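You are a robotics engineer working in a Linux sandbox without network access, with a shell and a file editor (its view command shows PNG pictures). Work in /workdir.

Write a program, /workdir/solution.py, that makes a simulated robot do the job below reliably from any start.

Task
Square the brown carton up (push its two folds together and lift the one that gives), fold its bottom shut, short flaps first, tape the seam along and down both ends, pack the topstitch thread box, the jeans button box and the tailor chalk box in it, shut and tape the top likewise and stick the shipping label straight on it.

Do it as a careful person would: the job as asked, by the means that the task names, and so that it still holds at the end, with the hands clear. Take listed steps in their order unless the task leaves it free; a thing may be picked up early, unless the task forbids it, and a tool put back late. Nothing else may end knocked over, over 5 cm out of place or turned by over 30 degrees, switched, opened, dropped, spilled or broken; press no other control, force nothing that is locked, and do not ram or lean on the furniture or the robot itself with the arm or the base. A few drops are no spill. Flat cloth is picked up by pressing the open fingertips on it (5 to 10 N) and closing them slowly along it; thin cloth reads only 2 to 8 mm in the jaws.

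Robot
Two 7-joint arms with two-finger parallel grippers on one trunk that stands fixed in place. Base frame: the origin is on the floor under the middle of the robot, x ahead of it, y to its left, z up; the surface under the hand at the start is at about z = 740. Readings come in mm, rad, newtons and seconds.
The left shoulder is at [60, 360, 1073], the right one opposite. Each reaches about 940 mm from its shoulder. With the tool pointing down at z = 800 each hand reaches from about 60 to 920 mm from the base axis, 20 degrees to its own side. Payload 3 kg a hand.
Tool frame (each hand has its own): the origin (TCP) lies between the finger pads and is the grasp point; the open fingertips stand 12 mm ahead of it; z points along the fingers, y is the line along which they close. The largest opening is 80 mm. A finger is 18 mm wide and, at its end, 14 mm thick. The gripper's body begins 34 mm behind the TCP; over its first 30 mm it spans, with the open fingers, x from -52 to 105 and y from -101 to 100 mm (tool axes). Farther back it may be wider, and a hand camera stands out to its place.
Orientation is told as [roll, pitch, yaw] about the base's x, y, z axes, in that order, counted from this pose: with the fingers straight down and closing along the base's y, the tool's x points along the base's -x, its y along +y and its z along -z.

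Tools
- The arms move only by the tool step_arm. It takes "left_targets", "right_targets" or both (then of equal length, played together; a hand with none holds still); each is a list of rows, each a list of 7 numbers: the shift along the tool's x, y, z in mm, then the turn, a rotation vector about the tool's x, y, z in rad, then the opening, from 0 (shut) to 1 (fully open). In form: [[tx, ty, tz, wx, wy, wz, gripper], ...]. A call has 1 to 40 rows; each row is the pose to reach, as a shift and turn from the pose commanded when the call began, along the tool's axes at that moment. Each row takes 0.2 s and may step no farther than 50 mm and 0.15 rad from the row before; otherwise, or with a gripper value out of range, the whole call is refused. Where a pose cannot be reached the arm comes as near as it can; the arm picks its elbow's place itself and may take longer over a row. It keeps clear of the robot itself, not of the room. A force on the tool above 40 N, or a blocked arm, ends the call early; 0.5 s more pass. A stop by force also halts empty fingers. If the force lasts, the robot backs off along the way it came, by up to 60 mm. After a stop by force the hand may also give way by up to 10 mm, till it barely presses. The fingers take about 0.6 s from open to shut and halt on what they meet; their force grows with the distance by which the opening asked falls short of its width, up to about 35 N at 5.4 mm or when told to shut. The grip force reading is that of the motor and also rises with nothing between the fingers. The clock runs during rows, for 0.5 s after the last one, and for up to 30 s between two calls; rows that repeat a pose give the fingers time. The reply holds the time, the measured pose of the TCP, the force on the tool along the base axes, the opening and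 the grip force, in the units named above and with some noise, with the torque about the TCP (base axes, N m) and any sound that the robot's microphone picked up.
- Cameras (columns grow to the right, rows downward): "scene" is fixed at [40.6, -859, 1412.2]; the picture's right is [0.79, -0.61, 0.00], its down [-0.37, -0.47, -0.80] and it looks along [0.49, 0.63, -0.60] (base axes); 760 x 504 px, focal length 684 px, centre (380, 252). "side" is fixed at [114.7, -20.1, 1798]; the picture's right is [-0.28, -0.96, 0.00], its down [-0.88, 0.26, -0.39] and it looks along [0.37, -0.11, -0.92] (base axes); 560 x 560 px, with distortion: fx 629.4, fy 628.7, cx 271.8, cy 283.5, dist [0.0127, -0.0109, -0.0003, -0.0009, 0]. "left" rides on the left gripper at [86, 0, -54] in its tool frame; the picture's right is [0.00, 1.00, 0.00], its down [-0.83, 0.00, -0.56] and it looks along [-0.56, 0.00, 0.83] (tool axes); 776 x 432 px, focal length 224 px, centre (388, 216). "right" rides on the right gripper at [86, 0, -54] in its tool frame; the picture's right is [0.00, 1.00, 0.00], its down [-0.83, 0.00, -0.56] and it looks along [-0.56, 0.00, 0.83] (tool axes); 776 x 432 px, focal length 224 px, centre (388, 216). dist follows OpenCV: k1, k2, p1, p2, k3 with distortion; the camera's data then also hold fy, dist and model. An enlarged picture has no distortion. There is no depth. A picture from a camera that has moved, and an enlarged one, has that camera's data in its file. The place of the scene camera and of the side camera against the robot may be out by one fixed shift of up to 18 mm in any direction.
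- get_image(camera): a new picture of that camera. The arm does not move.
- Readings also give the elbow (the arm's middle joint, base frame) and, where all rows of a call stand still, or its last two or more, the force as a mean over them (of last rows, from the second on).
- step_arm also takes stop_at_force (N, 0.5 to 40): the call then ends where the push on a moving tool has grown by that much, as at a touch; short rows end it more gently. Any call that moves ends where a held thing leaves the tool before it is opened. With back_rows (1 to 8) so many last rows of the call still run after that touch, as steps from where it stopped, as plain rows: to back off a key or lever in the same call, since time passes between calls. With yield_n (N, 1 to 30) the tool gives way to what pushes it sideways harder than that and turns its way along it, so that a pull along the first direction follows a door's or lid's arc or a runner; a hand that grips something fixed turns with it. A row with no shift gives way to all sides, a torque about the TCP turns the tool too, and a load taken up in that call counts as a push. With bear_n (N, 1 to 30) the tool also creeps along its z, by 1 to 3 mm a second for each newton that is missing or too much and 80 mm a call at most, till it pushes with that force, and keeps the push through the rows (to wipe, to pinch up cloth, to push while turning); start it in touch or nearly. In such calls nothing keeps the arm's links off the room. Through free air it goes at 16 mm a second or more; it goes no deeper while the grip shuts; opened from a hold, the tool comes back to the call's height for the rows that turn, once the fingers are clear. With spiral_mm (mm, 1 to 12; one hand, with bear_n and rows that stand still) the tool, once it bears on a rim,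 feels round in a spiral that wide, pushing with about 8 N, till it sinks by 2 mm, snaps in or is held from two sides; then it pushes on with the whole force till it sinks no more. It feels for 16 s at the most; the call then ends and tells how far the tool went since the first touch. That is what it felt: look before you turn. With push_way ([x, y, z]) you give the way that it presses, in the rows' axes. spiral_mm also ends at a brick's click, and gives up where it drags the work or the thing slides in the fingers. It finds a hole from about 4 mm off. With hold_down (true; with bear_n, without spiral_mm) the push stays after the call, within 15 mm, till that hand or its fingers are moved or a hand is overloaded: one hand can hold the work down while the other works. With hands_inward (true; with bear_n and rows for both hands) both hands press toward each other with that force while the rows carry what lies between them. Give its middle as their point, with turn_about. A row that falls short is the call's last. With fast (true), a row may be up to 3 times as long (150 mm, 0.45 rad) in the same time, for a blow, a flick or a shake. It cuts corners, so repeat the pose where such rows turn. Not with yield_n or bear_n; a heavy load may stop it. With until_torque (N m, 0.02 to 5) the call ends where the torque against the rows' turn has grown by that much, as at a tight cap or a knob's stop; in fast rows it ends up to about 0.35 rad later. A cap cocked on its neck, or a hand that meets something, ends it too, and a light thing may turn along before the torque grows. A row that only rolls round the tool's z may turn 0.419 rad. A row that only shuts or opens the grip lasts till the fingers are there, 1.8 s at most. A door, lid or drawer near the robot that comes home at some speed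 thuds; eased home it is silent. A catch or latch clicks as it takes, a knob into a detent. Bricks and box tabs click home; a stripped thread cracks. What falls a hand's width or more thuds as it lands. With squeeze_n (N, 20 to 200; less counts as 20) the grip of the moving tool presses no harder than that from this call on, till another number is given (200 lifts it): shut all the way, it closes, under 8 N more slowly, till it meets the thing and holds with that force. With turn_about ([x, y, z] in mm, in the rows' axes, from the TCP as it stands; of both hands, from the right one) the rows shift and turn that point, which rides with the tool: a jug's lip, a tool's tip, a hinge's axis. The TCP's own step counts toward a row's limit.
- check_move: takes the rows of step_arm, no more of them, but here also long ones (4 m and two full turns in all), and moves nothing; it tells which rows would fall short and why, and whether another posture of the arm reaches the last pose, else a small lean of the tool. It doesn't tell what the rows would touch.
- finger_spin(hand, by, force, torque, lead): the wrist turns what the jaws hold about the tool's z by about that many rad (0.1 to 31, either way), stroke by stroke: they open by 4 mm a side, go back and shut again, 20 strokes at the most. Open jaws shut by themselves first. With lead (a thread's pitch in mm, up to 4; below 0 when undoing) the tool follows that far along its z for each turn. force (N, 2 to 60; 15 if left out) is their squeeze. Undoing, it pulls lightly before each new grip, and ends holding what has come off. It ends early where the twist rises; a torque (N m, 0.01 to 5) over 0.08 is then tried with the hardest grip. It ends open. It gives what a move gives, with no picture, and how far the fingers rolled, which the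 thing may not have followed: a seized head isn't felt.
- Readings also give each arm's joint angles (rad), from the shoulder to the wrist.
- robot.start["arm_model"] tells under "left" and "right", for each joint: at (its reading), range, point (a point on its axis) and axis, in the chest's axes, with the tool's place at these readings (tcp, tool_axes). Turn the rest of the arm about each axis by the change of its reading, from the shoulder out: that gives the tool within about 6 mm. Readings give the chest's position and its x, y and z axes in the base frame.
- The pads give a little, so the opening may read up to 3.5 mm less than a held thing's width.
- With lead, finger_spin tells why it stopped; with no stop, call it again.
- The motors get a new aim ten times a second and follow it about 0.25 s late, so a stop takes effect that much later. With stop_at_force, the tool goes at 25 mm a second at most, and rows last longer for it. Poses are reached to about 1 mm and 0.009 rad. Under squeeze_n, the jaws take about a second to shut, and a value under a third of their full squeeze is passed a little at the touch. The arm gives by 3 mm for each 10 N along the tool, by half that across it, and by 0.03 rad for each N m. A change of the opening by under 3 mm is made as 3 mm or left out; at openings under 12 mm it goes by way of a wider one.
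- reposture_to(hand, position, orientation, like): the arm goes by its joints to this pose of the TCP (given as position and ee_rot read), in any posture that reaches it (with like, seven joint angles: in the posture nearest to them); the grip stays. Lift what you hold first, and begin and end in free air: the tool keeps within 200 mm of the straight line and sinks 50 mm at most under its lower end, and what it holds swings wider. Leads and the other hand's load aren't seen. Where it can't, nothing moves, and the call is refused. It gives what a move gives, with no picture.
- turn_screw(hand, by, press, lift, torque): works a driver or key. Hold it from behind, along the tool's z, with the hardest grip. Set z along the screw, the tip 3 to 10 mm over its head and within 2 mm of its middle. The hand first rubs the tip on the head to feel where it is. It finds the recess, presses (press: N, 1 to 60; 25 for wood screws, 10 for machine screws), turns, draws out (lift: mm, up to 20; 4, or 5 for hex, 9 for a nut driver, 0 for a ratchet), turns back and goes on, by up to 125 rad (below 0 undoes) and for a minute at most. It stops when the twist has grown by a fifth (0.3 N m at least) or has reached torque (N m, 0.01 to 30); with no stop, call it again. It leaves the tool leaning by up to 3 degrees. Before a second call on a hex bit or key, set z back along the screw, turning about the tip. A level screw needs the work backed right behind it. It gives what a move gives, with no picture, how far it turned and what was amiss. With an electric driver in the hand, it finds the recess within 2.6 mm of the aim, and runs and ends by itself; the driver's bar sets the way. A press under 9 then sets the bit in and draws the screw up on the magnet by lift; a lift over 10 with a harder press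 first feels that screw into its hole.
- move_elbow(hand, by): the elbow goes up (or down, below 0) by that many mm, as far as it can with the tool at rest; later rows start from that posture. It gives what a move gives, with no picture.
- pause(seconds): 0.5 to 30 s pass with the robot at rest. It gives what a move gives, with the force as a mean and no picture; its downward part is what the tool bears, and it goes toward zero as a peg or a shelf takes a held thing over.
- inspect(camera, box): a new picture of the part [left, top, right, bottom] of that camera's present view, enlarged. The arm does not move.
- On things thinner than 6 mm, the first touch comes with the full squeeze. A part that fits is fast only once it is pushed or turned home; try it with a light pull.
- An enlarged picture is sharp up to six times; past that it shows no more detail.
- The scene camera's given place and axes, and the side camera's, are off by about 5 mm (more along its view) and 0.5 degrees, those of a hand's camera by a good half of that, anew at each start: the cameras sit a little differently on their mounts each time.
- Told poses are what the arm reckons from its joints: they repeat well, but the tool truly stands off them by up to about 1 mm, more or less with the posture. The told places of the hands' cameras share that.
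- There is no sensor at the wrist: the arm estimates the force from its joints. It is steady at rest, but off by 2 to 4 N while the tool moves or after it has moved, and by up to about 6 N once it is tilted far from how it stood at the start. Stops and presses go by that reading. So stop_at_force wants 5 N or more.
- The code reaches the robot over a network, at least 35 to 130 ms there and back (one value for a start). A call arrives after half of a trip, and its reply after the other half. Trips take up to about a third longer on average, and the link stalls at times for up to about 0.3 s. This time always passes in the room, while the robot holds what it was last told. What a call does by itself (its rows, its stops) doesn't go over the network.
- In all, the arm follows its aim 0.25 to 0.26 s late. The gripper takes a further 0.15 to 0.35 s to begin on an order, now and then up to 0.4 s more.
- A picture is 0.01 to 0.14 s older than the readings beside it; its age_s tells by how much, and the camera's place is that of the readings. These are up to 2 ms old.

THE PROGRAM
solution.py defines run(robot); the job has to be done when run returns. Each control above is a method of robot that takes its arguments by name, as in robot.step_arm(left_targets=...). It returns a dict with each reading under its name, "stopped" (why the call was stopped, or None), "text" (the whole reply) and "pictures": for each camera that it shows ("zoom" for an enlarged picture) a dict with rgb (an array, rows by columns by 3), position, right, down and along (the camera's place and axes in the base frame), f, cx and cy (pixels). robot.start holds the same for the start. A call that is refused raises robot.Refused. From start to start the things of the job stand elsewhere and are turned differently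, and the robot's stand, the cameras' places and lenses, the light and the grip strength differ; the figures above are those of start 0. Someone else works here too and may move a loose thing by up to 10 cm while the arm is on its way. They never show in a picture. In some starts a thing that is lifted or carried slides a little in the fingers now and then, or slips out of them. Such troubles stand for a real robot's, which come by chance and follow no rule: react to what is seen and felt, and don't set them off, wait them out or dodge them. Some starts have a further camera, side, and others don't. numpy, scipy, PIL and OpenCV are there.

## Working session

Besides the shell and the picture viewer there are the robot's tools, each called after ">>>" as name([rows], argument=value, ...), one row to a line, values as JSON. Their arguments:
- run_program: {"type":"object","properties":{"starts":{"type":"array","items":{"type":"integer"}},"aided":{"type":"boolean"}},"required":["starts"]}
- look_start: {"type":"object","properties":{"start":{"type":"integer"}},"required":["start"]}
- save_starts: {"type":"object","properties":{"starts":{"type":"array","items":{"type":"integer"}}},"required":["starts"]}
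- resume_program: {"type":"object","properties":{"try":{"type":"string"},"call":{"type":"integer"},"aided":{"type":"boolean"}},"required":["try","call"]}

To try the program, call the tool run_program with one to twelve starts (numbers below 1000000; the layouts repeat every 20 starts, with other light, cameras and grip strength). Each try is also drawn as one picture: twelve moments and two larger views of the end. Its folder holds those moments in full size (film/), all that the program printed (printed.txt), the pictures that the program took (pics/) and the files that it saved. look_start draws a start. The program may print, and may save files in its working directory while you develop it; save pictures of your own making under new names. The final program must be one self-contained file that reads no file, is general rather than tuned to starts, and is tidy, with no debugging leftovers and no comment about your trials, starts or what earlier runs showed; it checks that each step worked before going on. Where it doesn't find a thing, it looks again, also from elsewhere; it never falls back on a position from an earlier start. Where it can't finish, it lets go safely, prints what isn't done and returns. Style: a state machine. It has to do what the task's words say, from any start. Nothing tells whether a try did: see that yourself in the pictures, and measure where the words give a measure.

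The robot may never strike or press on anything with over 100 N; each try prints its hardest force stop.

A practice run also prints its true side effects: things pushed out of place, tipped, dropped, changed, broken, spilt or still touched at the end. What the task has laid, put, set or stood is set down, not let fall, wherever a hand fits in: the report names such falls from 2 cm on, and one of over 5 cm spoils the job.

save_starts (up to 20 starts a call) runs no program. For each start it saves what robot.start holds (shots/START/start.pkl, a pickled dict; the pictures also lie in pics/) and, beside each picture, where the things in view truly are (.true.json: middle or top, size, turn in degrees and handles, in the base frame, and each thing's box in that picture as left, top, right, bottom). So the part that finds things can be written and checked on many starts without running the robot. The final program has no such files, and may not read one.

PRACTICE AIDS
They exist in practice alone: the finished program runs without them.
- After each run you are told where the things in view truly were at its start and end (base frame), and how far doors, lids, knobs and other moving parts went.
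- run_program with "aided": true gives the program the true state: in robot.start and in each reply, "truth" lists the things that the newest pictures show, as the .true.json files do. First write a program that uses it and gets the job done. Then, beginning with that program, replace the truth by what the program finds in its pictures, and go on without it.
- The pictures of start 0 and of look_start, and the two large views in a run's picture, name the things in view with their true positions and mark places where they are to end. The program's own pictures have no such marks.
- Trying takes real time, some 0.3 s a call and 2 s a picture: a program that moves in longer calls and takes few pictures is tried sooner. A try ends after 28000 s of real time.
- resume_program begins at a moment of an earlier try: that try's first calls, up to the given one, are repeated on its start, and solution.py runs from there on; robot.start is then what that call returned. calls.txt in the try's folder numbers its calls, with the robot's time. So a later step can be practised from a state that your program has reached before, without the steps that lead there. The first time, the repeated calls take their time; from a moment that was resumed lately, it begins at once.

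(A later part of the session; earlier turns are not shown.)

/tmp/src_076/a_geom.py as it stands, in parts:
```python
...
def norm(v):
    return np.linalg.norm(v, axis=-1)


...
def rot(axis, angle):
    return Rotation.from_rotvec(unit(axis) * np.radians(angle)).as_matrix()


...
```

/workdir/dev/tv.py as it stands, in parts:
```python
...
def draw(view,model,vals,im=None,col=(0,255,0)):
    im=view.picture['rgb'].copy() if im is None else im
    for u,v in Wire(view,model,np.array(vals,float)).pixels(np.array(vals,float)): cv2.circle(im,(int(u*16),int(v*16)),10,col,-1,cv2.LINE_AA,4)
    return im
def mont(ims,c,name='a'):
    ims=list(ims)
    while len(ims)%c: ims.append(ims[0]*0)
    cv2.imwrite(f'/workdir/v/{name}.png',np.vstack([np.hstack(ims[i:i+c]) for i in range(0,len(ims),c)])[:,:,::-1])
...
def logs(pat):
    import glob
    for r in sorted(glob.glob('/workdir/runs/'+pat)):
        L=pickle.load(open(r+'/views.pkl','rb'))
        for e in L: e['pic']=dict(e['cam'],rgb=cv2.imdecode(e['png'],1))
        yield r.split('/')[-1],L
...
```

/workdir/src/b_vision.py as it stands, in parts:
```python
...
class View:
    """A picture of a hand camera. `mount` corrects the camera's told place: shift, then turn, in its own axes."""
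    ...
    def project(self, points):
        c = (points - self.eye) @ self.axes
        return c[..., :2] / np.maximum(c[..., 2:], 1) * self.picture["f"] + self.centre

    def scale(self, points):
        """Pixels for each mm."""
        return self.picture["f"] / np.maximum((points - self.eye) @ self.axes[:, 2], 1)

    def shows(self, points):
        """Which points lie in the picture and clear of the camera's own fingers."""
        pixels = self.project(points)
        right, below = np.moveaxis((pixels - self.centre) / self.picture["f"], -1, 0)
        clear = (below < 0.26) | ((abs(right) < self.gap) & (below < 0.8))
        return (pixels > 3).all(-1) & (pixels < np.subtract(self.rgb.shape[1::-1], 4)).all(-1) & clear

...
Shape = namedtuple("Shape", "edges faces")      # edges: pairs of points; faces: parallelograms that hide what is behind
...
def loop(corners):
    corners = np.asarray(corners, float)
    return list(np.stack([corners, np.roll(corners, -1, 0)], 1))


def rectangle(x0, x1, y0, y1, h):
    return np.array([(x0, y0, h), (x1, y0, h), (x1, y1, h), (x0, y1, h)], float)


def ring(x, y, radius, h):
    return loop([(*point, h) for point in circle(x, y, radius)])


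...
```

```bash
cd /workdir; sed -n 1,345p src/b_vision.py
```

```text
# ---------------------------------------------------------------- pictures

class View:
    """A picture of a hand camera. `mount` corrects the camera's told place: shift, then turn, in its own axes."""

    def __init__(self, picture, mount, opening=80):
        self.picture, self.gap = picture, opening / 220 - 0.04
        self.centre = vec(picture["cx"], picture["cy"]) - 0.5
        self.rgb = cv2.GaussianBlur(picture["rgb"].astype(np.float32) + 8, (0, 0), 0.7)
        self.set_mount(mount)

    def set_mount(self, mount):
        told = np.column_stack([self.picture[k] for k in ("right", "down", "along")])
        self.eye = self.picture["position"] + told @ mount[:3]
        self.axes = told @ Rotation.from_rotvec(np.radians(mount[3:])).as_matrix()

    def project(self, points):
        c = (points - self.eye) @ self.axes
        return c[..., :2] / np.maximum(c[..., 2:], 1) * self.picture["f"] + self.centre

    def scale(self, points):
        """Pixels for each mm."""
        return self.picture["f"] / np.maximum((points - self.eye) @ self.axes[:, 2], 1)

    def shows(self, points):
        """Which points lie in the picture and clear of the camera's own fingers."""
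        pixels = self.project(points)
        right, below = np.moveaxis((pixels - self.centre) / self.picture["f"], -1, 0)
        clear = (below < 0.26) | ((abs(right) < self.gap) & (below < 0.8))
        return (pixels > 3).all(-1) & (pixels < np.subtract(self.rgb.shape[1::-1], 4)).all(-1) & clear

    def sample(self, pixels):
        """Colours at an array of pixels."""
        flat = pixels.reshape(len(pixels), -1, 2).astype(np.float32)
        values = cv2.remap(self.rgb, flat[..., 0], flat[..., 1], cv2.INTER_LINEAR, borderMode=cv2.BORDER_REPLICATE)
        return values.reshape(*pixels.shape[:-1], 3)


class Plan:
    """A view redrawn as seen from straight above, true to scale at one height. Rows run along x."""

    def __init__(self, view, xs, ys, h, step):
        self.xs, self.ys, self.step = np.arange(*xs, step), np.arange(*ys, step), step
        points = grid(self.xs, self.ys, [TABLE_Z + h]).reshape(len(self.xs), len(self.ys), 3)
        self.log, self.valid = np.log(view.sample(view.project(points))), view.shows(points)
        self.chroma = -np.diff(self.log, axis=-1)

    def like(self, colour, spread):
        return np.exp(-0.5 * (norm(self.chroma - colour) / spread) ** 2)

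    def white(self):
        return self.like((0.01, 0.03), 0.14)

    def above_surroundings(self, values, radius, amount):
        """From 0 to 1: whether the values lie below or above those around them."""
        values = values.astype(np.float32)
        return 0.5 + 0.5 * np.tanh((values - cv2.GaussianBlur(values, (0, 0), radius / self.step)) / amount)

    def sharp_edges(self):
        """From 0 to 1. The soft edges of shadows count for little."""
        slopes = np.stack(np.gradient(np.dstack([self.log, 2 * self.chroma]), axis=(0, 1)), -1)
        size = norm(norm(slopes)).astype(np.float32)
        size = np.maximum(0, size - cv2.medianBlur(size, 5))
        return cv2.GaussianBlur(cv2.dilate(size ** 2 / (size ** 2 + 0.03 ** 2), np.ones((2, 2))), (0, 0), 0.7)

    def match(self, layers, yaws):
        """The place at which a pattern fits best, and its score.

        A layer is a map from 0 to 1 and the points of the pattern at which it should be high; the worst layer counts.
        """
        layers = [(np.where(self.valid, values, 0.3).astype(np.float32), points) for values, points in layers]
        half = int(max(norm(points).max() for _, points in layers) / self.step) + 2
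        best = (0.0, Place(0, 0, 0))
        for yaw in yaws:
            scores = []
            for values, points in layers:
                cells = np.rint(points @ rot(Z, yaw)[:2, :2].T / self.step).astype(int) + half
                kernel = np.zeros((2 * half + 1,) * 2, np.float32)
                np.add.at(kernel, tuple(cells.T), 1 / len(cells))
                scores.append(cv2.filter2D(values, -1, kernel, borderType=cv2.BORDER_CONSTANT))
            score = 0.8 * np.min(scores, 0) + 0.2 * np.mean(scores, 0)
            i, j = np.unravel_index(score.argmax(), score.shape)
            if score[i, j] > best[0]:
                best = (float(score[i, j]), Place(self.xs[i], self.ys[j], yaw))
        return best


def patch(x0, x1, y0, y1):
    return grid(span(x0, x1, 2.5), span(y0, y1, 2.5))


def outline(length, width):
    x, y = length / 2, width / 2
    return np.vstack([patch(-x, x, -y, -y), patch(-x, x, y, y), patch(-x, -x, -y, y), patch(x, x, -y, y)])


def circle(x, y, radius, count=24):
    angles = np.arange(count) * 360 / count
    return np.column_stack([x + radius * cos(angles), y + radius * sin(angles)])


# ---------------------------------------------------------------- fitting wire models

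Shape = namedtuple("Shape", "edges faces")      # edges: pairs of points; faces: parallelograms that hide what is behind
Fit = namedtuple("Fit", "place extras score matches")
Sighting = namedtuple("Sighting", "hand name fit")


def loop(corners):
    corners = np.asarray(corners, float)
    return list(np.stack([corners, np.roll(corners, -1, 0)], 1))


def rectangle(x0, x1, y0, y1, h):
    return np.array([(x0, y0, h), (x1, y0, h), (x1, y1, h), (x0, y1, h)], float)


def ring(x, y, radius, h):
    return loop([(*point, h) for point in circle(x, y, radius)])


def unhidden(points, eye, faces):
    """Which points can be seen from the eye past the faces."""
    free = np.ones(len(points), bool)
    rays = points - eye
    for corner, a, _, b in faces:
        sides = np.array([a - corner, b - corner])
        normal = np.cross(*sides)
        part = (corner - eye) @ normal / (rays @ normal + 1e-9)
        inside = (eye + part[:, None] * rays - corner) @ np.linalg.pinv(sides)
        free &= ~((part > 0) & ((1 - part) * norm(rays) > 4) & (inside > 0.005).all(1) & (inside < 0.995).all(1))
    return free


class Wire:
    """Points along the edges of a model that one view can see. Its values are x, y, yaw and the model's extras."""

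    def __init__(self, view, model, values):
        self.view, self.model = view, model
        shape, place = model(*values[3:]), Place(*values[:3])
        eye = place.local(view.eye)
        counts = [max(1, int(norm(b - a) / min(5, norm(eye) / 70))) for a, b in shape.edges]
        self.edge = np.repeat(np.arange(len(counts)), counts)
        self.part = np.concatenate([(np.arange(n) + 0.5) / n for n in counts])[:, None]
        points = self.local(values)[0]
        seen = view.shows(place.world(points)) & unhidden(points, eye, shape.faces)
        self.edge, self.part, self.share = self.edge[seen], self.part[seen], seen.mean()

    def local(self, values):
        a, b = np.array(self.model(*values[3:]).edges)[self.edge].transpose(1, 0, 2)
        return a + self.part * (b - a), unit(b - a)

    def pixels(self, values):
        return self.view.project(Place(*values[:3]).world(self.local(values)[0]))

    def probe(self, values, offsets):
        """Looks across the edges. Gives pixels, normals, pixels per mm and the strength of an edge at each offset."""
        points, ways = self.local(values)
        place = Place(*values[:3])
        pixels = self.view.project(place.world(points))
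        along = unit(self.view.project(place.world(points + ways)) - pixels + 1e-9)
        normals = along[:, ::-1] * (1, -1)
        scale = self.view.scale(place.world(points))
        shift = offsets[None, :, None] * (scale[:, None] * normals)[:, None]
        before, after = (sum(self.view.sample(pixels[:, None] + shift + (k * along + s * normals)[:, None])
                             for k in (-2, 0, 2)) for s in (-1, 1))
        steep = norm(after - before) + norm(np.diff(after - before, axis=-1))
        peaks = steep >= cv2.dilate(steep, np.ones((1, 2 * int(4 / scale.mean()) + 3), np.uint8))
        peaks[:, [0, -1]] = False
        ratio = np.log(after / before)
        size = norm(ratio) + 2 * norm(np.diff(ratio, axis=-1))
        return pixels, normals, scale, peaks * size ** 2 / (size ** 2 + 0.12 ** 2)


def fit(views, model, guess, spread, blurs=(4, 2.5, 1.5, 1, 0.7)):
    """Draws a wire model onto the edges in some views. `spread` tells how far each value may be from the guess."""
    guess, spread = np.array(guess, float), np.array(spread, float)
    values = guess.copy()
    for blur in blurs:
        wires = [wire for wire in (Wire(view, model, values) for view in views) if len(wire.edge) > 10]
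        if not wires:
            return Fit(Place(*guess[:3]), guess[3:], 0.0, None)
        offsets = span(-3 * blur, 3 * blur, 0.25)
        pixels, normals, scale, strength = map(np.concatenate, zip(*(wire.probe(values, offsets) for wire in wires)))
        moved = [np.concatenate([wire.pixels(values + 0.1 * e) for wire in wires]) for e in np.eye(len(values))]
        slopes = (((np.array(moved) - pixels) * normals).sum(-1) * 10 / scale).T
        change = np.zeros(len(values))
        for _ in range(6):
            pull = strength * np.exp(-0.5 * ((offsets - (slopes @ change)[:, None]) / blur) ** 2)
            total = pull.sum(1)
            aims, weights = pull @ offsets / (total + 1e-9), total / (total + 0.3)
            weighted = slopes.T * weights / (4 * blur ** 2)
            change = np.linalg.solve(weighted @ slopes + np.diag(spread ** -2),
                                     weighted @ aims + (guess - values) / spread ** 2)
        values += change
    score = np.mean((strength * (abs(offsets - (slopes @ change)[:, None]) < 1.6)).max(1)) * min(1, len(pixels) / 30)
    matches = (wires[0], pixels + (aims * scale)[:, None] * normals, normals * (weights / scale)[:, None])
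    return Fit(Place(*values[:3]), values[3:], float(score), matches)


class EdgeMaps:
    """For some views: how well an edge in each of twelve directions is borne out near each pixel."""

    def __init__(self, views):
        self.views, self.maps = views, []
        for view in views:
            log = np.log(view.rgb)
            channels = np.dstack([log, 1.5 * np.diff(log, axis=-1)])
            maps = []
            for angle in range(0, 180, 15):
                along, across = (grid(*[np.arange(-5, 6)] * 2)[:, ::-1] @ rot(Z, angle)[:2, :2]).T
                kernel = (across * np.exp(-0.5 * (along / 2.2) ** 2 - 0.5 * (across / 0.9) ** 2)).reshape(11, 11)
                maps.append(norm(cv2.filter2D(channels, -1, 2 * kernel / abs(kernel).sum())))
            size = np.array(maps)
            strength = size ** 2 / (size ** 2 + 0.12 ** 2) * (size / (size.max(0) + 1e-6)) ** 4
            self.maps.append(np.array([cv2.GaussianBlur(cv2.dilate(each, np.ones((3, 3))), (0, 0), 1.2)
                                       for each in strength]) - 0.3)

    def evidence(self, model, values, shifts=np.zeros((1, 3))):
        """How much speaks for a model with these values, at each of some shifts."""
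        place, total = Place(*values[:3]), 0
        for view, maps in zip(self.views, self.maps):
            points, ways = (each[::2] for each in Wire(view, model, values).local(values))
            right, below = (view.project(place.world(points + ways)) - view.project(place.world(points))).T
            direction = np.rint(np.degrees(np.arctan2(below, right)) / 15).astype(int) % 12
            u, v = np.rint(view.project(place.world(points) + shifts[:, None])).astype(int).T
            total += maps[direction[:, None], v.clip(0, maps.shape[1] - 1), u.clip(0, maps.shape[2] - 1)].sum(0)
        return total

    def locate(self, model, guess, extras, reach, turn):
        """The evidence for the best place about the guess, and the values there."""
        shifts = grid(span(-reach, reach, 5), span(-reach, reach, 5), [0])
        options = []
        for yaw in guess.yaw + span(-turn, turn, 3):
            evidence = self.evidence(model, vec(guess.x, guess.y, yaw, *extras), shifts)
            options.append((evidence.max(), (*(shifts[evidence.argmax(), :2] + guess[:2]), yaw, *extras)))
        return max(options)

    def settle(self, model, values, spread, ranges):
        """Fits the model, after trying each of its last values over the whole of its range."""
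        values = np.array(values)
        for _ in range(2):
            for index, trials in enumerate(ranges, len(values) - len(ranges)):
                options = np.repeat([values], len(trials) + 1, 0)
                options[1:, index] = trials
                values = max(options, key=lambda each: self.evidence(model, each)[0] - 0.03 * abs(each - values).sum())
            found = fit(self.views, model, values, spread, (4, 2.5, 1.5, 1.2))
            values = vec(*found.place, *found.extras)
        return self.evidence(model, values)[0], found

    def seek(self, model, guess, shapes, spread, ranges):
        """The best fit of a hinged model, near the guess or else farther off. `shapes` are likely sets of its extras."""
        for reach, turn in ((25, 9), (130, 39)):
            starts = sorted((self.locate(model, guess, extras, reach, turn) for extras in shapes), reverse=True)
            _, found = max((self.settle(model, values, spread, ranges) for _, values in starts[:2]), key=lambda s: s[0])
            if found.score > 0.62:
                break
        return found if found.score > 0.5 else None


def pads_model(rise):
    """The outline of the pads of the open fingers, in the tool's frame."""
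    half = np.array([(9.1, 42, 10.3), (9.1, 49.2, 10.3), (9.1, 49.2, -3.8), (-9.7, 48.9, -3.8), (-9.7, 42, -3.8)])
    return Shape([edge for s in (-1, 1) for edge in loop(half * (1, s, 1) + rise * Z)[:-1]], [])


def find_pads(picture, p, R):
    """The camera's own open fingers. The picture is told in the frame of the tool, which is at p with the axes R."""
    axes = {key: picture[key] @ R for key in ("right", "down", "along")}
    view = View({**picture, **axes, "position": (picture["position"] - p) @ R + TABLE_Z * Z}, np.zeros(6), 1000)
    return best_of(fit([view], pads_model, (x, 0, 0, z), (4, 4, 0.5, 4), (3, 2, 1.2, 0.7, 0.4))
                   for x, z in product((-2, 2), (-4, 0, 4)))


def agreeing(sightings):
    """Of the sightings of one thing, those that bear one another out best."""
    groups = [[other for other in sightings if other.fit.place.facing(one.fit.place.yaw).near(one.fit.place, 20, 8)]
              for one in sightings]
    return max(groups, key=lambda group: sum(each.fit.score ** 2 * each.fit.matches[0].share for each in group))


def calibrate(sightings, pads):
    """The cameras' mounts with which the pads are where they belong and each thing is at one place; and the places."""
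    places = {name: found.place for _, name, found in sightings}
    names = list(places)

    def misses(found, mount, values):
        wire, pixels, normals = found.matches
        wire.view.set_mount(mount)
        return ((wire.pixels(values) - pixels) * normals).sum(1)

    def errors(values):
        mounts = dict(zip(HANDS, values[:12].reshape(2, 6)))
        parts = [values[:12] / np.tile((1, 1, 1, 0.12, 0.12, 0.12), 2)]
        parts += [misses(found, mounts[hand], np.zeros(4)) for hand, found in pads.items() if found.score > 0.85]
        for hand, name, found in sightings:
            x, y, yaw = values[12:].reshape(-1, 3)[names.index(name)]
            parts.append(0.5 * misses(found, mounts[hand], (x, y, wrap(yaw, 180, found.place.yaw))))
        return np.concatenate(parts)

    start = np.concatenate([np.zeros(12)] + [places[name] for name in names])
    values = least_squares(errors, start, loss="soft_l1", max_nfev=25).x
    return dict(zip(HANDS, values[:12].reshape(2, 6))), dict(zip(names, map(Place._make, values[12:].reshape(-1, 3))))


# ---------------------------------------------------------------- the things of the job

Lying = namedtuple("Lying", "place angle score")
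Carton = namedtuple("Carton", "place skew short long score")    # flap angles, inward: at -x and +x, at -y and +y


def good_model(name, h):
    length, width, height = GOODS[name].size
    top = rectangle(-length / 2, length / 2, -width / 2, width / 2, h + height)
    paper = rectangle(5.7 - length / 2, length / 2 - 5.7, 5.7 - width / 2, width / 2 - 5.7, h + height)
    return lambda: Shape(loop(top) + loop(paper), [])


def label_model():
    """The label on its feeder; x points from the free edge of the label over the feeder."""
    x, y = np.divide(LABEL_SIZE, 2)
    return Shape(loop(rectangle(-x - 1, x - 1, -y, y, FEEDER_HEIGHT)), [])


def gun_model():
    """The tape gun on its side; x points from the handle to the roller."""
    top, bottom = rectangle(-150.5, -23.5, -26.5, -6, 43), rectangle(-150.5, -23.5, -26.5, -6, 13)
    rings = ring(36.8, 9.3, 37.7, 53.3) + ring(36.8, 9.3, 54, 52.5) + ring(139.5, -49, 12, 55)
    sides = [np.array([a, b, b - 30 * Z, a - 30 * Z]) for a, b in loop(top)]
    return Shape(rings + loop(top) + loop(bottom)[::2], [top] + sides)


def overturned_gun_model():
    """The tape gun with its side plate up. It rests on the hub of the roll and the end of the handle."""
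    plate = np.array([(-38, 30, 55), (-38, -25, 55), (66, -25, 55), (146, 46, 55), (138, 55, 55), (96, 44, 55)], float)
    edges = loop(plate) + loop(rectangle(-150.5, -44, 8, 28, 42)) + ring(35, -9, 52, 52)[14:23] + ring(35, -9, 35, 52)[14:23]
    return Shape(list(np.array(edges) @ (np.eye(3) + 0.065 * np.outer(X, Z))), [])


def flat_model():
    """The flat carton about the middle of its lower long wall; x points across the folds, to the long upper panel."""
    edges = []
    for s in (-1, 1):
```

```bash
cd /workdir; cat dev/t52.py; cat dev/tv.py; cat dev/t44.py; cat src/z_dev.py | head -140
```

```text
exec(open('/workdir/dev/tv.py').read())
from PIL import Image
ims=[]
for pat in ('085_start62','085_start72'):
    L=next(logs(pat))[1]
    e=[e for e in L if e['hand']=='right' and e['truth'].get('red tape gun',{}).get('tilt')==90 and e['truth']['red tape gun']['centre'][2]==789 and 'red tape gun' in e['seen']][1]
    v=View(e['pic'],e['mount']); u,w=v.project(np.array(e['truth']['red tape gun']['centre'])).astype(int); r=int(190*v.scale(np.array(e['truth']['red tape gun']['centre'])))
    ims.append(cv2.resize(np.pad(e['pic']['rgb'],((r,r),(r,r),(0,0)))[w:w+2*r,u:u+2*r],(340,340)))
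im=np.array(Image.open('/workdir/runs/085_start73/fail10.png').convert('RGB')); ims.append(cv2.resize(im[:,128:632],(340,340)))
mont(ims,3)
import pickle,sys,time
for f in ('a_geom','b_vision'): exec(open(f'/workdir/src/{f}.py').read())
np.set_printoptions(precision=1,suppress=True,linewidth=170)
M0=np.zeros(6)
def err(f,t,dy=0,per=360):
    if f is None: return 'NONE'.ljust(22)
    return '%5.1f %5.1f %5.1f s%.2f'%(f.place.x-t['centre'][0],f.place.y-t['centre'][1],wrap(f.place.yaw-t['yaw']-dy,per),f.score)
def draw(view,model,vals,im=None,col=(0,255,0)):
    im=view.picture['rgb'].copy() if im is None else im
    for u,v in Wire(view,model,np.array(vals,float)).pixels(np.array(vals,float)): cv2.circle(im,(int(u*16),int(v*16)),10,col,-1,cv2.LINE_AA,4)
    return im
def mont(ims,c,name='a'):
    ims=list(ims)
    while len(ims)%c: ims.append(ims[0]*0)
    cv2.imwrite(f'/workdir/v/{name}.png',np.vstack([np.hstack(ims[i:i+c]) for i in range(0,len(ims),c)])[:,:,::-1])
def data():
    for s in range(20,40):
        if s!=37: yield s,pickle.load(open(f'/workdir/data/s{s}.pkl','rb'))

def logs(pat):
    import glob
    for r in sorted(glob.glob('/workdir/runs/'+pat)):
        L=pickle.load(open(r+'/views.pkl','rb'))
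        for e in L: e['pic']=dict(e['cam'],rgb=cv2.imdecode(e['png'],1))
        yield r.split('/')[-1],L
def true_things(T):
    P = lambda n, dy=0: Place(*T[n]["centre"][:2], T[n]["yaw"] + dy) if n in T else None
    return dict(gun=P("red tape gun"), label=P("shipping label", 90), flat=P("brown carton"), **{n: P(n) for n in GOODS})
def r1(v,n=1): return np.round(np.array(v,float),n).tolist()
def diff(a, b, per=360): return r1([a.x - b.x, a.y - b.y, wrap(a.yaw - b.yaw, per)]) if a and b else None
def true_carton(T, stance):
    e = "bottom" if stance[0] > 100 else "top"
    F = {n: T[f"{n} {e} flap"] for n in ("front", "back", "left", "right")}; P = {n: np.array(f["pivot"], float) for n, f in F.items()}
    c = (P["front"] + P["back"]) / 2; d = P["right"] - P["left"]; place = Place(c[0], c[1], np.degrees(np.arctan2(d[1], d[0]))).facing(-36)
    L = {n: place.local(p) for n, p in P.items()}
    s = sorted(("left", "right"), key=lambda n: L[n][0]); l = sorted(("front", "back"), key=lambda n: L[n][1])
    return place, [np.degrees((L[l[1]][0] - L[l[0]][0]) / 154)]+[F[n]["now"] for n in s+l]
def pairs(pat):
    for r,L in logs(pat):
        for a,b in zip(L,L[1:]):
            if a['hand']=='left' and b['hand']=='right' and b['n']==a['n']+1 and a['state']!='survey':
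                yield r,b,[View(e['pic'],e['mount'],e['opening']) for e in (a,b)]
exec(open('/workdir/dev/tv.py').read())
from multiprocessing import Pool
def job(r):
    out=[]
    for r,L in logs(r):
        for e in L:
            if 'red tape gun' not in e['truth']: continue
            v=View(e['pic'],e['mount'],e['opening']); t=e['truth']['red tape gun']; T=true_things(e['truth'])['gun']
            if e['state'] not in ('survey','park_gun','return_gun','tape'): continue
            seen='red tape gun' in e['seen']
            pts=T.world(np.array([(36,9,50),(-135,-15,40),(70,40,50),(70,-30,50)])); vis=v.shows(pts).all()
            ax=v.axes[:,2]; c=v.eye+ax*(790-v.eye[2])/ax[2]
            f=find_gun(v,*around(Place(c[0],c[1],0),380))
            d=diff(f.place,T) if f else None
            out.append((r,e['n'],e['state'],bool(vis),seen,t.get('tilt'),f and f.extras,f and round(f.score,2),d))
    return out
import glob
rs=[p.split('/')[-1] for pat in sys.argv[1:] for p in sorted(glob.glob('/workdir/runs/'+pat))]
with Pool(8) as P: R=sum(P.map(job,rs),[])
print(len(R),'found',sum(x[-1] is not None for x in R))
for x in R:
    if (x[3] and x[4] and x[-1] is None) or (x[-1] and (max(map(abs,x[-1]))>6 or x[6])): print(x)


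# ================================================================ dev wrapper
import pickle, time, traceback, re
LAST = {}; INHAND = {}; REPL = []
np.set_printoptions(precision=1, suppress=True, linewidth=170)
class TRD(dict):
    def __missing__(self, k):
        if self: raise KeyError(k)
        return {"now": None}
TR = TRD(); LOG = []; NCALL = [0]
def r1(v): return np.round(np.array(v, float), 1).tolist()
_call = Arms.call
def call(self, control, **a):
    NCALL[0] += 1
    r = _call(self, control, **a)
    REPL.append(dict(n=NCALL[0], control=control, state=JOB and JOB[0].state, **{k: v for k, v in r.items() if k not in ("pictures", "truth")}))
    if "truth" in r:
        self.truth = {t["name"].replace("brown carton ", ""): t for t in r["truth"]}
        for n, t in self.truth.items():
            if "centre" not in t: continue
            mine = JOB and (any(l.name.split()[-1] in n for l in JOB[0].held.values()) or n == "brown carton" or "inside" in n or any(g in n for g in JOB[0].packed))
            if "moves" not in t and not mine and not (n == "red tape gun" and "gun" in JOB[0].astray) and not (n == "shipping label" and JOB[0].state == "label") and n in LAST and norm(np.subtract(t["centre"], LAST[n])) > 6: print("   [%d] MOVED" % NCALL[0], n, LAST[n], t["centre"], t.get("yaw"), t.get("tilt"))
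            LAST[n] = t["centre"]
        for l in (JOB[0].held.values() if JOB else ()):
            for n in list(LAST):
                if l.name.split()[-1] in n and (l.name not in GOODS or l.name == n): del LAST[n]
        TR.update(self.truth)
        for h in HANDS:
            l = JOB and JOB[0].held.get(h); n = l and {"gun": "red tape gun", "carton": "brown carton"}.get(l.name, l.name)
            if not l: INHAND.pop(h, None)
            elif n in self.truth and h + "_position" in r and n != "brown carton" and h + "_position" in r:
                p, R, _ = self.pose(h); t = self.truth[n]; q = (np.array([t["centre"]] + t.get("handles", [])[:1]) - p) @ R
                first, last = INHAND.setdefault(h, [q, q])
                if q.shape == first.shape and norm(q - last).max() > 5: INHAND[h][1] = q; l.name not in JOB[0].astray and self.width(h) > 5 and print("   [%d] SLID" % NCALL[0], l.name, np.rint(q - first).astype(int).tolist(), "w", r1(self.width(h)))
    ex = [l[:110].replace("; the commanded pose is now the measured one", "") for l in r["text"].split("\n") if l and not l.startswith(("left_", "right_", "chest", "clock", "stops so", "left joints", "right joints")) and "as much as was asked" not in l]
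    if ex and control in ("step_arm", "reposture_to", "pause"):
        if all(re.fullmatch(r"heard: (rip|snap|, )*", l) for l in ex): print(" <%s>" % "".join(w[0] for w in re.findall("rip|snap", ex[0])), end="")
        else: print("   [%d]" % NCALL[0], ex)
    if control == "step_arm" and ex and ("reach" in r["text"] or r["stopped"]) and "as much" not in r["text"]:
        print("      ", *[np.rint([*r[h + "_position"], *r[h + "_ft_force"]]).astype(int).tolist() for h in HANDS])
    return r
Arms.call = call
_view = Cameras.view
def view(self, hand, points=None):
    v = _view(self, hand, points)
    LOG.append(dict(n=NCALL[0], hand=hand, state=JOB[0].state, cam={k: x for k, x in v.picture.items() if k != "rgb"}, png=cv2.imencode(".png", v.picture["rgb"])[1],
                    opening=self.arms.width(hand), mount=self.mounts[hand], truth=dict(TR), seen=list(getattr(self.arms, "truth", {})), stance=tuple(JOB[0].stance),
                    guess=JOB[0].carton_place and tuple(JOB[0].carton_place), things={k: tuple(p) for k, p in JOB[0].things.items()}, table=JOB[0].table and tuple(JOB[0].table)))
    return v
Cameras.view = view
JOB = []
class Stop(Exception): pass
def true_things(T):
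    P = lambda n, dy=0: Place(*T[n]["centre"][:2], T[n]["yaw"] + dy) if n in T else None
    return dict(gun=P("red tape gun"), label=P("shipping label", 90), flat=P("brown carton"), **{n: P(n) for n in GOODS})
def true_carton(T, stance, guess):
    e = "bottom" if stance[0] > 100 else "top"
    F = {n: T[f"{n} {e} flap"] for n in ("front", "back", "left", "right")}; P = {n: np.array(f["pivot"], float) for n, f in F.items()}
    c = (P["front"] + P["back"]) / 2; d = P["right"] - P["left"]; place = Place(c[0], c[1], np.degrees(np.arctan2(d[1], d[0]))).facing(-36)
    L = {n: place.local(p) for n, p in P.items()}
    s = sorted(("left", "right"), key=lambda n: L[n][0]); l = sorted(("front", "back"), key=lambda n: L[n][1])
    return Carton(place, (L[l[1]][0] - L[l[0]][0]) / 154, [F[n]["now"] for n in s], [F[n]["now"] for n in l], 1), L[l[0]][2]
def diff(a, b, per=360): return r1([a.x - b.x, a.y - b.y, wrap(a.yaw - b.yaw, per)]) if a and b else None
class Dev(Job):
    state = ""
    def note(self, *w):
        t = " ".join(str(np.rint(x).astype(int).tolist()).replace(" ", "") if isinstance(x, (np.ndarray, float)) else str(x) for x in w)
        NOTES.append("[%d] %s" % (NCALL[0], t))
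        if VERBOSE or w[0] in SHOW and (w[0] != "gun" or "gun" in self.astray): print("  ", t)
    def flaps(self):
        e = "bottom" if self.stance[0] > 100 else "top"
        return [TR.get(f"{n} {e} flap", {}).get("now") for n in ("left", "right", "front", "back")], TR.get("right wall", {}).get("now")
    def see_lying(self):
        f = Job.see_lying(self); t = true_things(TR)["flat"] if TR else None
        e = diff(f.place, t) + [r1(f.angle - TR.get("right wall", {"now": 2})["now"])] if t else [0]
        print(" lying", np.rint([*f.place, f.angle]).astype(int).tolist(), *(["s%.2f" % f.score, "err", e] if max(map(abs, e)) > 2.5 or f.score < 0.62 else []), end=" "); return f
    def see_carton(self):
        f = Job.see_carton(self)
        try: t, h = true_carton(TR, self.stance, self.carton_place); e = diff(f.place, t.place, 180) + [float(max(abs(np.r_[f.short, f.long] - np.r_[t.short, t.long])[2 * (min(t.long) > 35):]))]
        except KeyError: e = [0]
        if VERBOSE or max(map(abs, e[:3])) > 2.5 or e[-1] > 6 or f.score < 0.58: print("   carton", r1(f.place), np.rint([f.skew, *f.short, *f.long]).astype(int).tolist(), "s%.2f" % f.score, "err", r1(e))
        return f
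    def close_look(self, name, *a):
        p = Job.close_look(self, name, *a); e = diff(p.place, true_things(TR)[name], 180 if name in GOODS else 360) or [0]
        if VERBOSE or max(map(abs, e)) > 3: print("   close", name, r1(p.place), p.extras, "err", e)
        return p
    def take(self, hand, name, *a, **k):
        Job.take(self, hand, name, *a, **k)
        if name == "gun" and not self.gun_home: print(" grip", r1(self.arms.reply["right_gripper_force"]), end=" ")
    def choose_work_place(self):
        Job.choose_work_place(self); print("   work place", r1(self.work_place))
    def drag_flat(self, a, b):
        print("   drag to", r1(b)); Job.drag_flat(self, a, b)
def wrap_state(name):
    def f(self):
        print("[%d]%s" % (NCALL[0], "" if name == self.state else " " + name), end=""); self.state = name
        SNAP[NCALL[0]] = (name, {k: v for k, v in self.__dict__.items() if k not in ("arms", "cameras", "last_look", "survey", "views")}, self.cameras.mounts, dict(self.arms.aim))
        SNAP[NCALL[0]] = plain(SNAP[NCALL[0]])
        if name in STOP: raise Stop()
        try: nxt = getattr(Job, name)(self)
        except Setback:
            FAILS.append(name)
            Image.fromarray(self.arms.call("get_image", camera="scene")["pictures"]["scene"]["rgb"]).save("fail%d.png" % len(FAILS))
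            if len(FAILS) > MAXFAIL: traceback.print_exc(limit=-3); raise Stop()
            raise
        if name == "survey":
            print("   table", r1(self.table), "leaflet", self.things.get("leaflet") and r1(self.things["leaflet"]), )
            print("   err", np.abs([diff(self.things[n], p, 180 if n in GOODS else 360) or [0] * 3 for n, p in true_things(TR).items()]).max(0))
        return nxt
    setattr(Dev, name, f)
def plain(x):
    if isinstance(x, Place): return "Place(%r,%r,%r)" % tuple(map(float, x))
    if isinstance(x, Stance): return "Stance(%r,%r)" % tuple(x)
    if isinstance(x, Load): return "Load(%s,%s,%s)" % tuple(map(plain, x))
    if isinstance(x, Pose): return "Pose(%s,%s,%s)" % tuple(map(plain, x))
    if isinstance(x, np.ndarray): return "np.array(%r)" % x.tolist()
    if isinstance(x, set): return "set(%r)" % list(x)
    if isinstance(x, dict): return "{%s}" % ",".join("%r:%s" % (k, plain(v)) for k, v in x.items())
    if isinstance(x, (list, tuple)): return ("[%s]" if isinstance(x, list) else "(%s,)") % ",".join(map(plain, x))
    return repr(x.item() if isinstance(x, np.generic) else x)
from PIL import Image
SNAP = {}; FAILS = []; NOTES = []; SHOW = ("tape", "label", "gun", "slide")
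for _n in STATES: wrap_state(_n)
def run(robot):
    if RESUME: robot.start["pictures"] = {h: robot.get_image(camera=h)["pictures"][h] for h in HANDS}
    job = Dev(robot); JOB.append(job)
    if RESUME:
        _, NCALL[0], (name, d, job.cameras.mounts, aim), ASTRAY = min(RESUME, key=lambda r: abs(r[0] - robot.start["clock"]))
        job.__dict__.update(d); job.strips = d.get("strips", int(d.get("tape_laid", 0))); job.survey = lambda: name; NCALL[0] += 2; job.astray |= set(ASTRAY)
        for h in HANDS: job.arms.aim[h] = job.arms.aim[h]._replace(opening=aim[h].opening)
    try: experiment(job) if 'experiment' in globals() else job.run()
    except Stop: print("stopped")
    except Exception: traceback.print_exc(limit=-4, file=__import__("sys").stdout)
    print("END t=%.0f calls=%d fails=%s" % (job.arms.reply["clock"], NCALL[0], FAILS))
    open("notes.txt", "w").write("\n".join(NOTES) + "\n"); pickle.dump(LOG, open("views.pkl", "wb")); pickle.dump(SNAP, open("snap.pkl", "wb")); pickle.dump(REPL, open("replies.pkl", "wb"))
```

```bash
cd /workdir; grep -n "^def " src/b_vision.py | sed -n '18,60p'; sed -n '/^def best_of/,/^def find_label/p' src/b_vision.py; sed -n '/^def find_gun/,/^def find_flat/p' src/b_vision.py | head -60; sed -n '/^def find_leaflet/,/^def /p' src/b_vision.py
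```

```text
352:def tube_model(angle):
364:def carton_model(stance):
381:def sealed_model(stance):
393:def find_lying(views, guess):
404:def find_carton(views, guess, stance):
415:def find_sealed(views, guess, stance):
423:def seam_points(stance):
427:def tail_points(stance, end):
431:def tape_share(view, place, points):
440:def refine(view, model, score, place, least):
447:def best_of(fits):
451:def find_good(view, name, xs, ys, h=0):
462:def find_label(view, xs, ys):
472:def find_stuck_label(view, place):
483:def find_gun(view, xs, ys):
500:def find_flat(view, xs, ys):
509:def find_leaflet(view, xs, ys):
519:def straight_edges(view, xs, ys, axis):
526:def find_table(view):
def best_of(fits):
    return max(filter(None, fits), key=lambda found: found.score, default=None)


def find_good(view, name, xs, ys, h=0):
    """A box that stands on something at the height h, which is also given as the fit's extras."""
    (length, width, height), tint = GOODS[name]
    plan = Plan(view, xs, ys, h + height, 2)
    shade = np.clip((plan.chroma @ unit(tint) - max(0, PALE @ unit(tint))) / norm(tint), 0, 1)
    hue = np.exp(-0.5 * (norm(unit(plan.chroma - PALE) - unit(tint)) / 0.36) ** 2)
    layers = [(plan.white(), outline(length - 19, width - 19)), (shade * hue, outline(length - 5, width - 5))]
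    found = refine(view, good_model(name, h), *plan.match(layers, range(0, 180, 5)), 0.45)
    return found and found._replace(extras=h)


def find_label(view, xs, ys):
def find_gun(view, xs, ys):
    """The tape gun. The fit's extras tell whether it lies overturned."""
    plan = Plan(view, xs, ys, 50, 3)
    red = np.clip((plan.chroma @ (1, -0.6) - 0.35) / 0.3, 0, 1)
    orange = np.clip((plan.chroma @ (0.5, 1) - 0.55) / 0.3, 0, 1) * (1 - red)
    roll = 0.6 * (1 - red) + 0.4 * orange       # glare may take the colour out of the tape
    upright = [(red, circle(36, 9.5, 28)), (roll, circle(36, 9.5, 46)), (red, patch(-135, -35, -19, -12))]
    upside_down = [(red, circle(35, -9, 28)[16:21]), (roll, circle(35, -9, 44)[15:22]), (red, patch(-135, -55, 14, 22)),
                   (1 - red - orange, patch(-25, 60, -15, 22))]
    matches = [plan.match(layers, range(0, 360, 4)) for layers in (upright, upside_down)]
    overturned = matches[0][0] < min(0.6, matches[1][0])
    score, place = matches[overturned]
    model, hub = (overturned_gun_model, vec(35, -9)) if overturned else (gun_model, vec(36, 9.5))
    found = best_of(refine(view, model, score, place.moved(*hub, turn).moved(*-hub), 0.55) for turn in span(-10, 10, 5))
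    return found and found._replace(extras=overturned)


def find_flat(view, xs, ys):
def find_leaflet(view, xs, ys):
    """The middle of the foot of the instruction card that stands at the back of the table, or None."""
    plan = Plan(view, xs, ys, 5, 4)
    white = plan.white() * plan.above_surroundings(plan.log[..., 1], 40, 0.2)
    ends = np.vstack([patch(2, 8, -245, -225), patch(2, 8, 225, 245)])
    layers = [(white, patch(4, 9, -205, 205)), (1 - white, patch(-14, -6, -205, 205)), (1 - white, ends)]
    score, place = plan.match(layers, range(-24, 25, 2))
    return place if score > 0.5 else None


def straight_edges(view, xs, ys, axis):
```

```bash
cd /workdir; cat > dev/t53.py <<'E'
exec(open('/workdir/dev/tv.py').read())
ims=[];S=[]
for r,L in logs('085_*'):
    for e in L:
        t=e['truth'].get('red tape gun',{})
        if t.get('tilt') and 60<t['tilt']<120 and 'red tape gun' in e['seen']:
            v=View(e['pic'],e['mount'],e['opening']); c=np.array(t['centre'],float)
            if v.shows(c[None]).all() and e['state']=='tape' : S.append((r,e['n'],e['hand'],t['centre'],t['yaw'],t['tilt'],t.get('handles'),round(float(norm(v.eye-c)))))
import collections
seen=collections.Counter()
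for s in S:
    k=(s[0],tuple(s[3]),s[2],s[-1]); seen[k]+=1
    if seen[k]==1: print(s)
E
python3 dev/t53.py | cut -c1-150 | head -60
```

```text
('085_start62', 241, 'left', [446.0, -485.0, 789.0], -33.0, 90, [[367.0, -434.0, 772.0]], 611)
('085_start62', 242, 'right', [446.0, -485.0, 789.0], -33.0, 90, [[367.0, -434.0, 772.0]], 437)
('085_start62', 245, 'right', [446.0, -485.0, 789.0], -33.0, 90, [[367.0, -434.0, 772.0]], 342)
('085_start62', 252, 'right', [446.0, -485.0, 789.0], -33.0, 90, [[367.0, -434.0, 772.0]], 393)
('085_start62', 261, 'left', [446.0, -485.0, 789.0], -33.0, 90, [[367.0, -434.0, 772.0]], 545)
('085_start62', 264, 'right', [446.0, -485.0, 789.0], -33.0, 90, [[367.0, -434.0, 772.0]], 396)
('085_start62', 281, 'right', [446.0, -485.0, 789.0], -33.0, 90, [[367.0, -434.0, 772.0]], 392)
('085_start62', 290, 'left', [446.0, -485.0, 789.0], -33.0, 90, [[367.0, -434.0, 772.0]], 546)
('085_start62', 300, 'right', [446.0, -485.0, 789.0], -33.0, 90, [[367.0, -434.0, 772.0]], 438)
('085_start62', 303, 'right', [446.0, -485.0, 789.0], -33.0, 90, [[367.0, -434.0, 772.0]], 341)
('085_start62', 357, 'left', [446.0, -485.0, 789.0], -33.0, 90, [[367.0, -434.0, 772.0]], 612)
('085_start62', 415, 'left', [446.0, -485.0, 789.0], -33.0, 90, [[367.0, -434.0, 772.0]], 610)
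('085_start62', 435, 'left', [446.0, -485.0, 789.0], -33.0, 90, [[367.0, -434.0, 772.0]], 547)
('085_start64', 161, 'right', [851.0, -164.0, 794.0], -83.0, 119, [[848.0, -71.0, 777.0]], 327)
('085_start64', 164, 'right', [851.0, -164.0, 794.0], -83.0, 119, [[848.0, -71.0, 777.0]], 323)
('085_start64', 167, 'right', [851.0, -164.0, 794.0], -83.0, 119, [[848.0, -71.0, 777.0]], 332)
('085_start64', 181, 'right', [851.0, -164.0, 794.0], -83.0, 119, [[848.0, -71.0, 777.0]], 326)
('085_start64', 191, 'right', [851.0, -164.0, 794.0], -83.0, 119, [[848.0, -71.0, 777.0]], 331)
('085_start64', 198, 'right', [851.0, -164.0, 794.0], -83.0, 119, [[848.0, -71.0, 777.0]], 328)
('085_start64', 210, 'right', [851.0, -164.0, 794.0], -83.0, 119, [[848.0, -71.0, 777.0]], 324)
('085_start64', 249, 'right', [851.0, -164.0, 794.0], -83.0, 119, [[848.0, -71.0, 777.0]], 325)
('085_start67', 211, 'right', [576.0, -596.0, 789.0], -88.0, 90, [[573.0, -502.0, 772.0]], 395)
('085_start67', 218, 'right', [576.0, -596.0, 789.0], -88.0, 90, [[573.0, -502.0, 772.0]], 467)
('085_start67', 227, 'left', [576.0, -596.0, 789.0], -88.0, 90, [[573.0, -502.0, 772.0]], 676)
('085_start67', 230, 'right', [576.0, -596.0, 789.0], -88.0, 90, [[573.0, -502.0, 772.0]], 425)
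('085_start67', 247, 'right', [576.0, -596.0, 789.0], -88.0, 90, [[573.0, -502.0, 772.0]], 468)
('085_start67', 256, 'left', [576.0, -596.0, 789.0], -88.0, 90, [[573.0, -502.0, 772.0]], 677)
('085_start67', 269, 'right', [576.0, -596.0, 789.0], -88.0, 90, [[573.0, -502.0, 772.0]], 396)
('085_start67', 288, 'right', [576.0, -596.0, 789.0], -88.0, 90, [[573.0, -502.0, 772.0]], 424)
('085_start70', 235, 'right', [634.0, -411.0, 789.0], -152.0, 90, [[716.0, -367.0, 772.0]], 371)
('085_start70', 242, 'right', [634.0, -411.0, 789.0], -152.0, 90, [[716.0, -367.0, 772.0]], 424)
('085_start70', 251, 'left', [634.0, -411.0, 789.0], -152.0, 90, [[716.0, -367.0, 772.0]], 561)
('085_start70', 254, 'right', [634.0, -411.0, 789.0], -152.0, 90, [[716.0, -367.0, 772.0]], 386)
('085_start70', 280, 'left', [634.0, -411.0, 789.0], -152.0, 90, [[716.0, -367.0, 772.0]], 560)
('085_start70', 283, 'right', [634.0, -411.0, 789.0], -152.0, 90, [[716.0, -367.0, 772.0]], 387)
('085_start70', 351, 'right', [634.0, -411.0, 789.0], -152.0, 90, [[716.0, -367.0, 772.0]], 372)
('085_start72', 146, 'right', [671.0, -377.0, 789.0], -121.0, 90, [[719.0, -297.0, 772.0]], 399)
('085_start72', 150, 'left', [671.0, -377.0, 789.0], -121.0, 90, [[719.0, -297.0, 772.0]], 695)
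('085_start72', 153, 'right', [671.0, -377.0, 789.0], -121.0, 90, [[719.0, -297.0, 772.0]], 484)
('085_start72', 165, 'right', [671.0, -377.0, 789.0], -121.0, 90, [[719.0, -297.0, 772.0]], 425)
('085_start72', 179, 'left', [671.0, -377.0, 789.0], -121.0, 90, [[719.0, -297.0, 772.0]], 694)
('085_start72', 204, 'right', [671.0, -377.0, 789.0], -121.0, 90, [[719.0, -297.0, 772.0]], 400)
('085_start72', 211, 'right', [671.0, -377.0, 789.0], -121.0, 90, [[719.0, -297.0, 772.0]], 485)
('085_start72', 223, 'right', [671.0, -377.0, 789.0], -121.0, 90, [[719.0, -297.0, 772.0]], 424)
('085_start72', 324, 'left', [671.0, -377.0, 789.0], -121.0, 90, [[719.0, -297.0, 772.0]], 696)
('085_start72', 368, 'right', [671.0, -377.0, 789.0], -121.0, 90, [[719.0, -297.0, 772.0]], 426)
```

```bash
cd /workdir; sed -n 440,446p src/b_vision.py; cat > dev/t54.py <<'E'
exec(open('/workdir/dev/tv.py').read())
ON_EDGE = rot(Y, -21.2) @ rot(X, -90)
def edge_gun_model():
    top, bottom = (rectangle(-150.5, -23.5, -26.5, -6, h) for h in (43, 13))
    edges = loop(top) + loop(bottom) + ring(36.8, 9.3, 54, 52.5) + ring(36.8, 9.3, 54, 4.5) + ring(36.8, 9.3, 37.7, 53.3)
    edges += ring(139.5, -49, 12, 55) + ring(139.5, -49, 12, 4)
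    sides = [np.array([a, b, b - 30 * Z, a - 30 * Z]) for a, b in loop(top)]
    sides += [np.array([a, b, b - 47 * Z, a - 47 * Z]) for a, b in ring(36.8, 9.3, 53, 52)]
    T = lambda p: list((np.array(p) - 29 * Z) @ ON_EDGE.T + 49.5 * Z)
    return Shape(T(edges), T([top, bottom] + sides))
ims=[]
for pat,ns in (('085_start62',(245,252)),('085_start67',(211,)),('085_start70',(235,)),('085_start72',(146,165))):
    L=next(logs(pat))[1]
    for e in L:
        if e['n'] in ns:
            t=e['truth']['red tape gun']; v=View(e['pic'],e['mount'],e['opening']); c=np.array(t['centre'],float)
            u,w=v.project(c).astype(int); r=int(190*v.scale(c))
            im=draw(v,edge_gun_model,(c[0],c[1],t['yaw']))
            ims.append(cv2.resize(np.pad(im,((r,r),(r,r),(0,0)))[w:w+2*r,u:u+2*r],(400,400)))
mont(ims,3)
E
python3 dev/t54.py
```

```text
def refine(view, model, score, place, least):
    if score < least:
        return None
    found = fit([view], model, place, (10, 10, 6))
    return found if found.score > 0.4 else None
```

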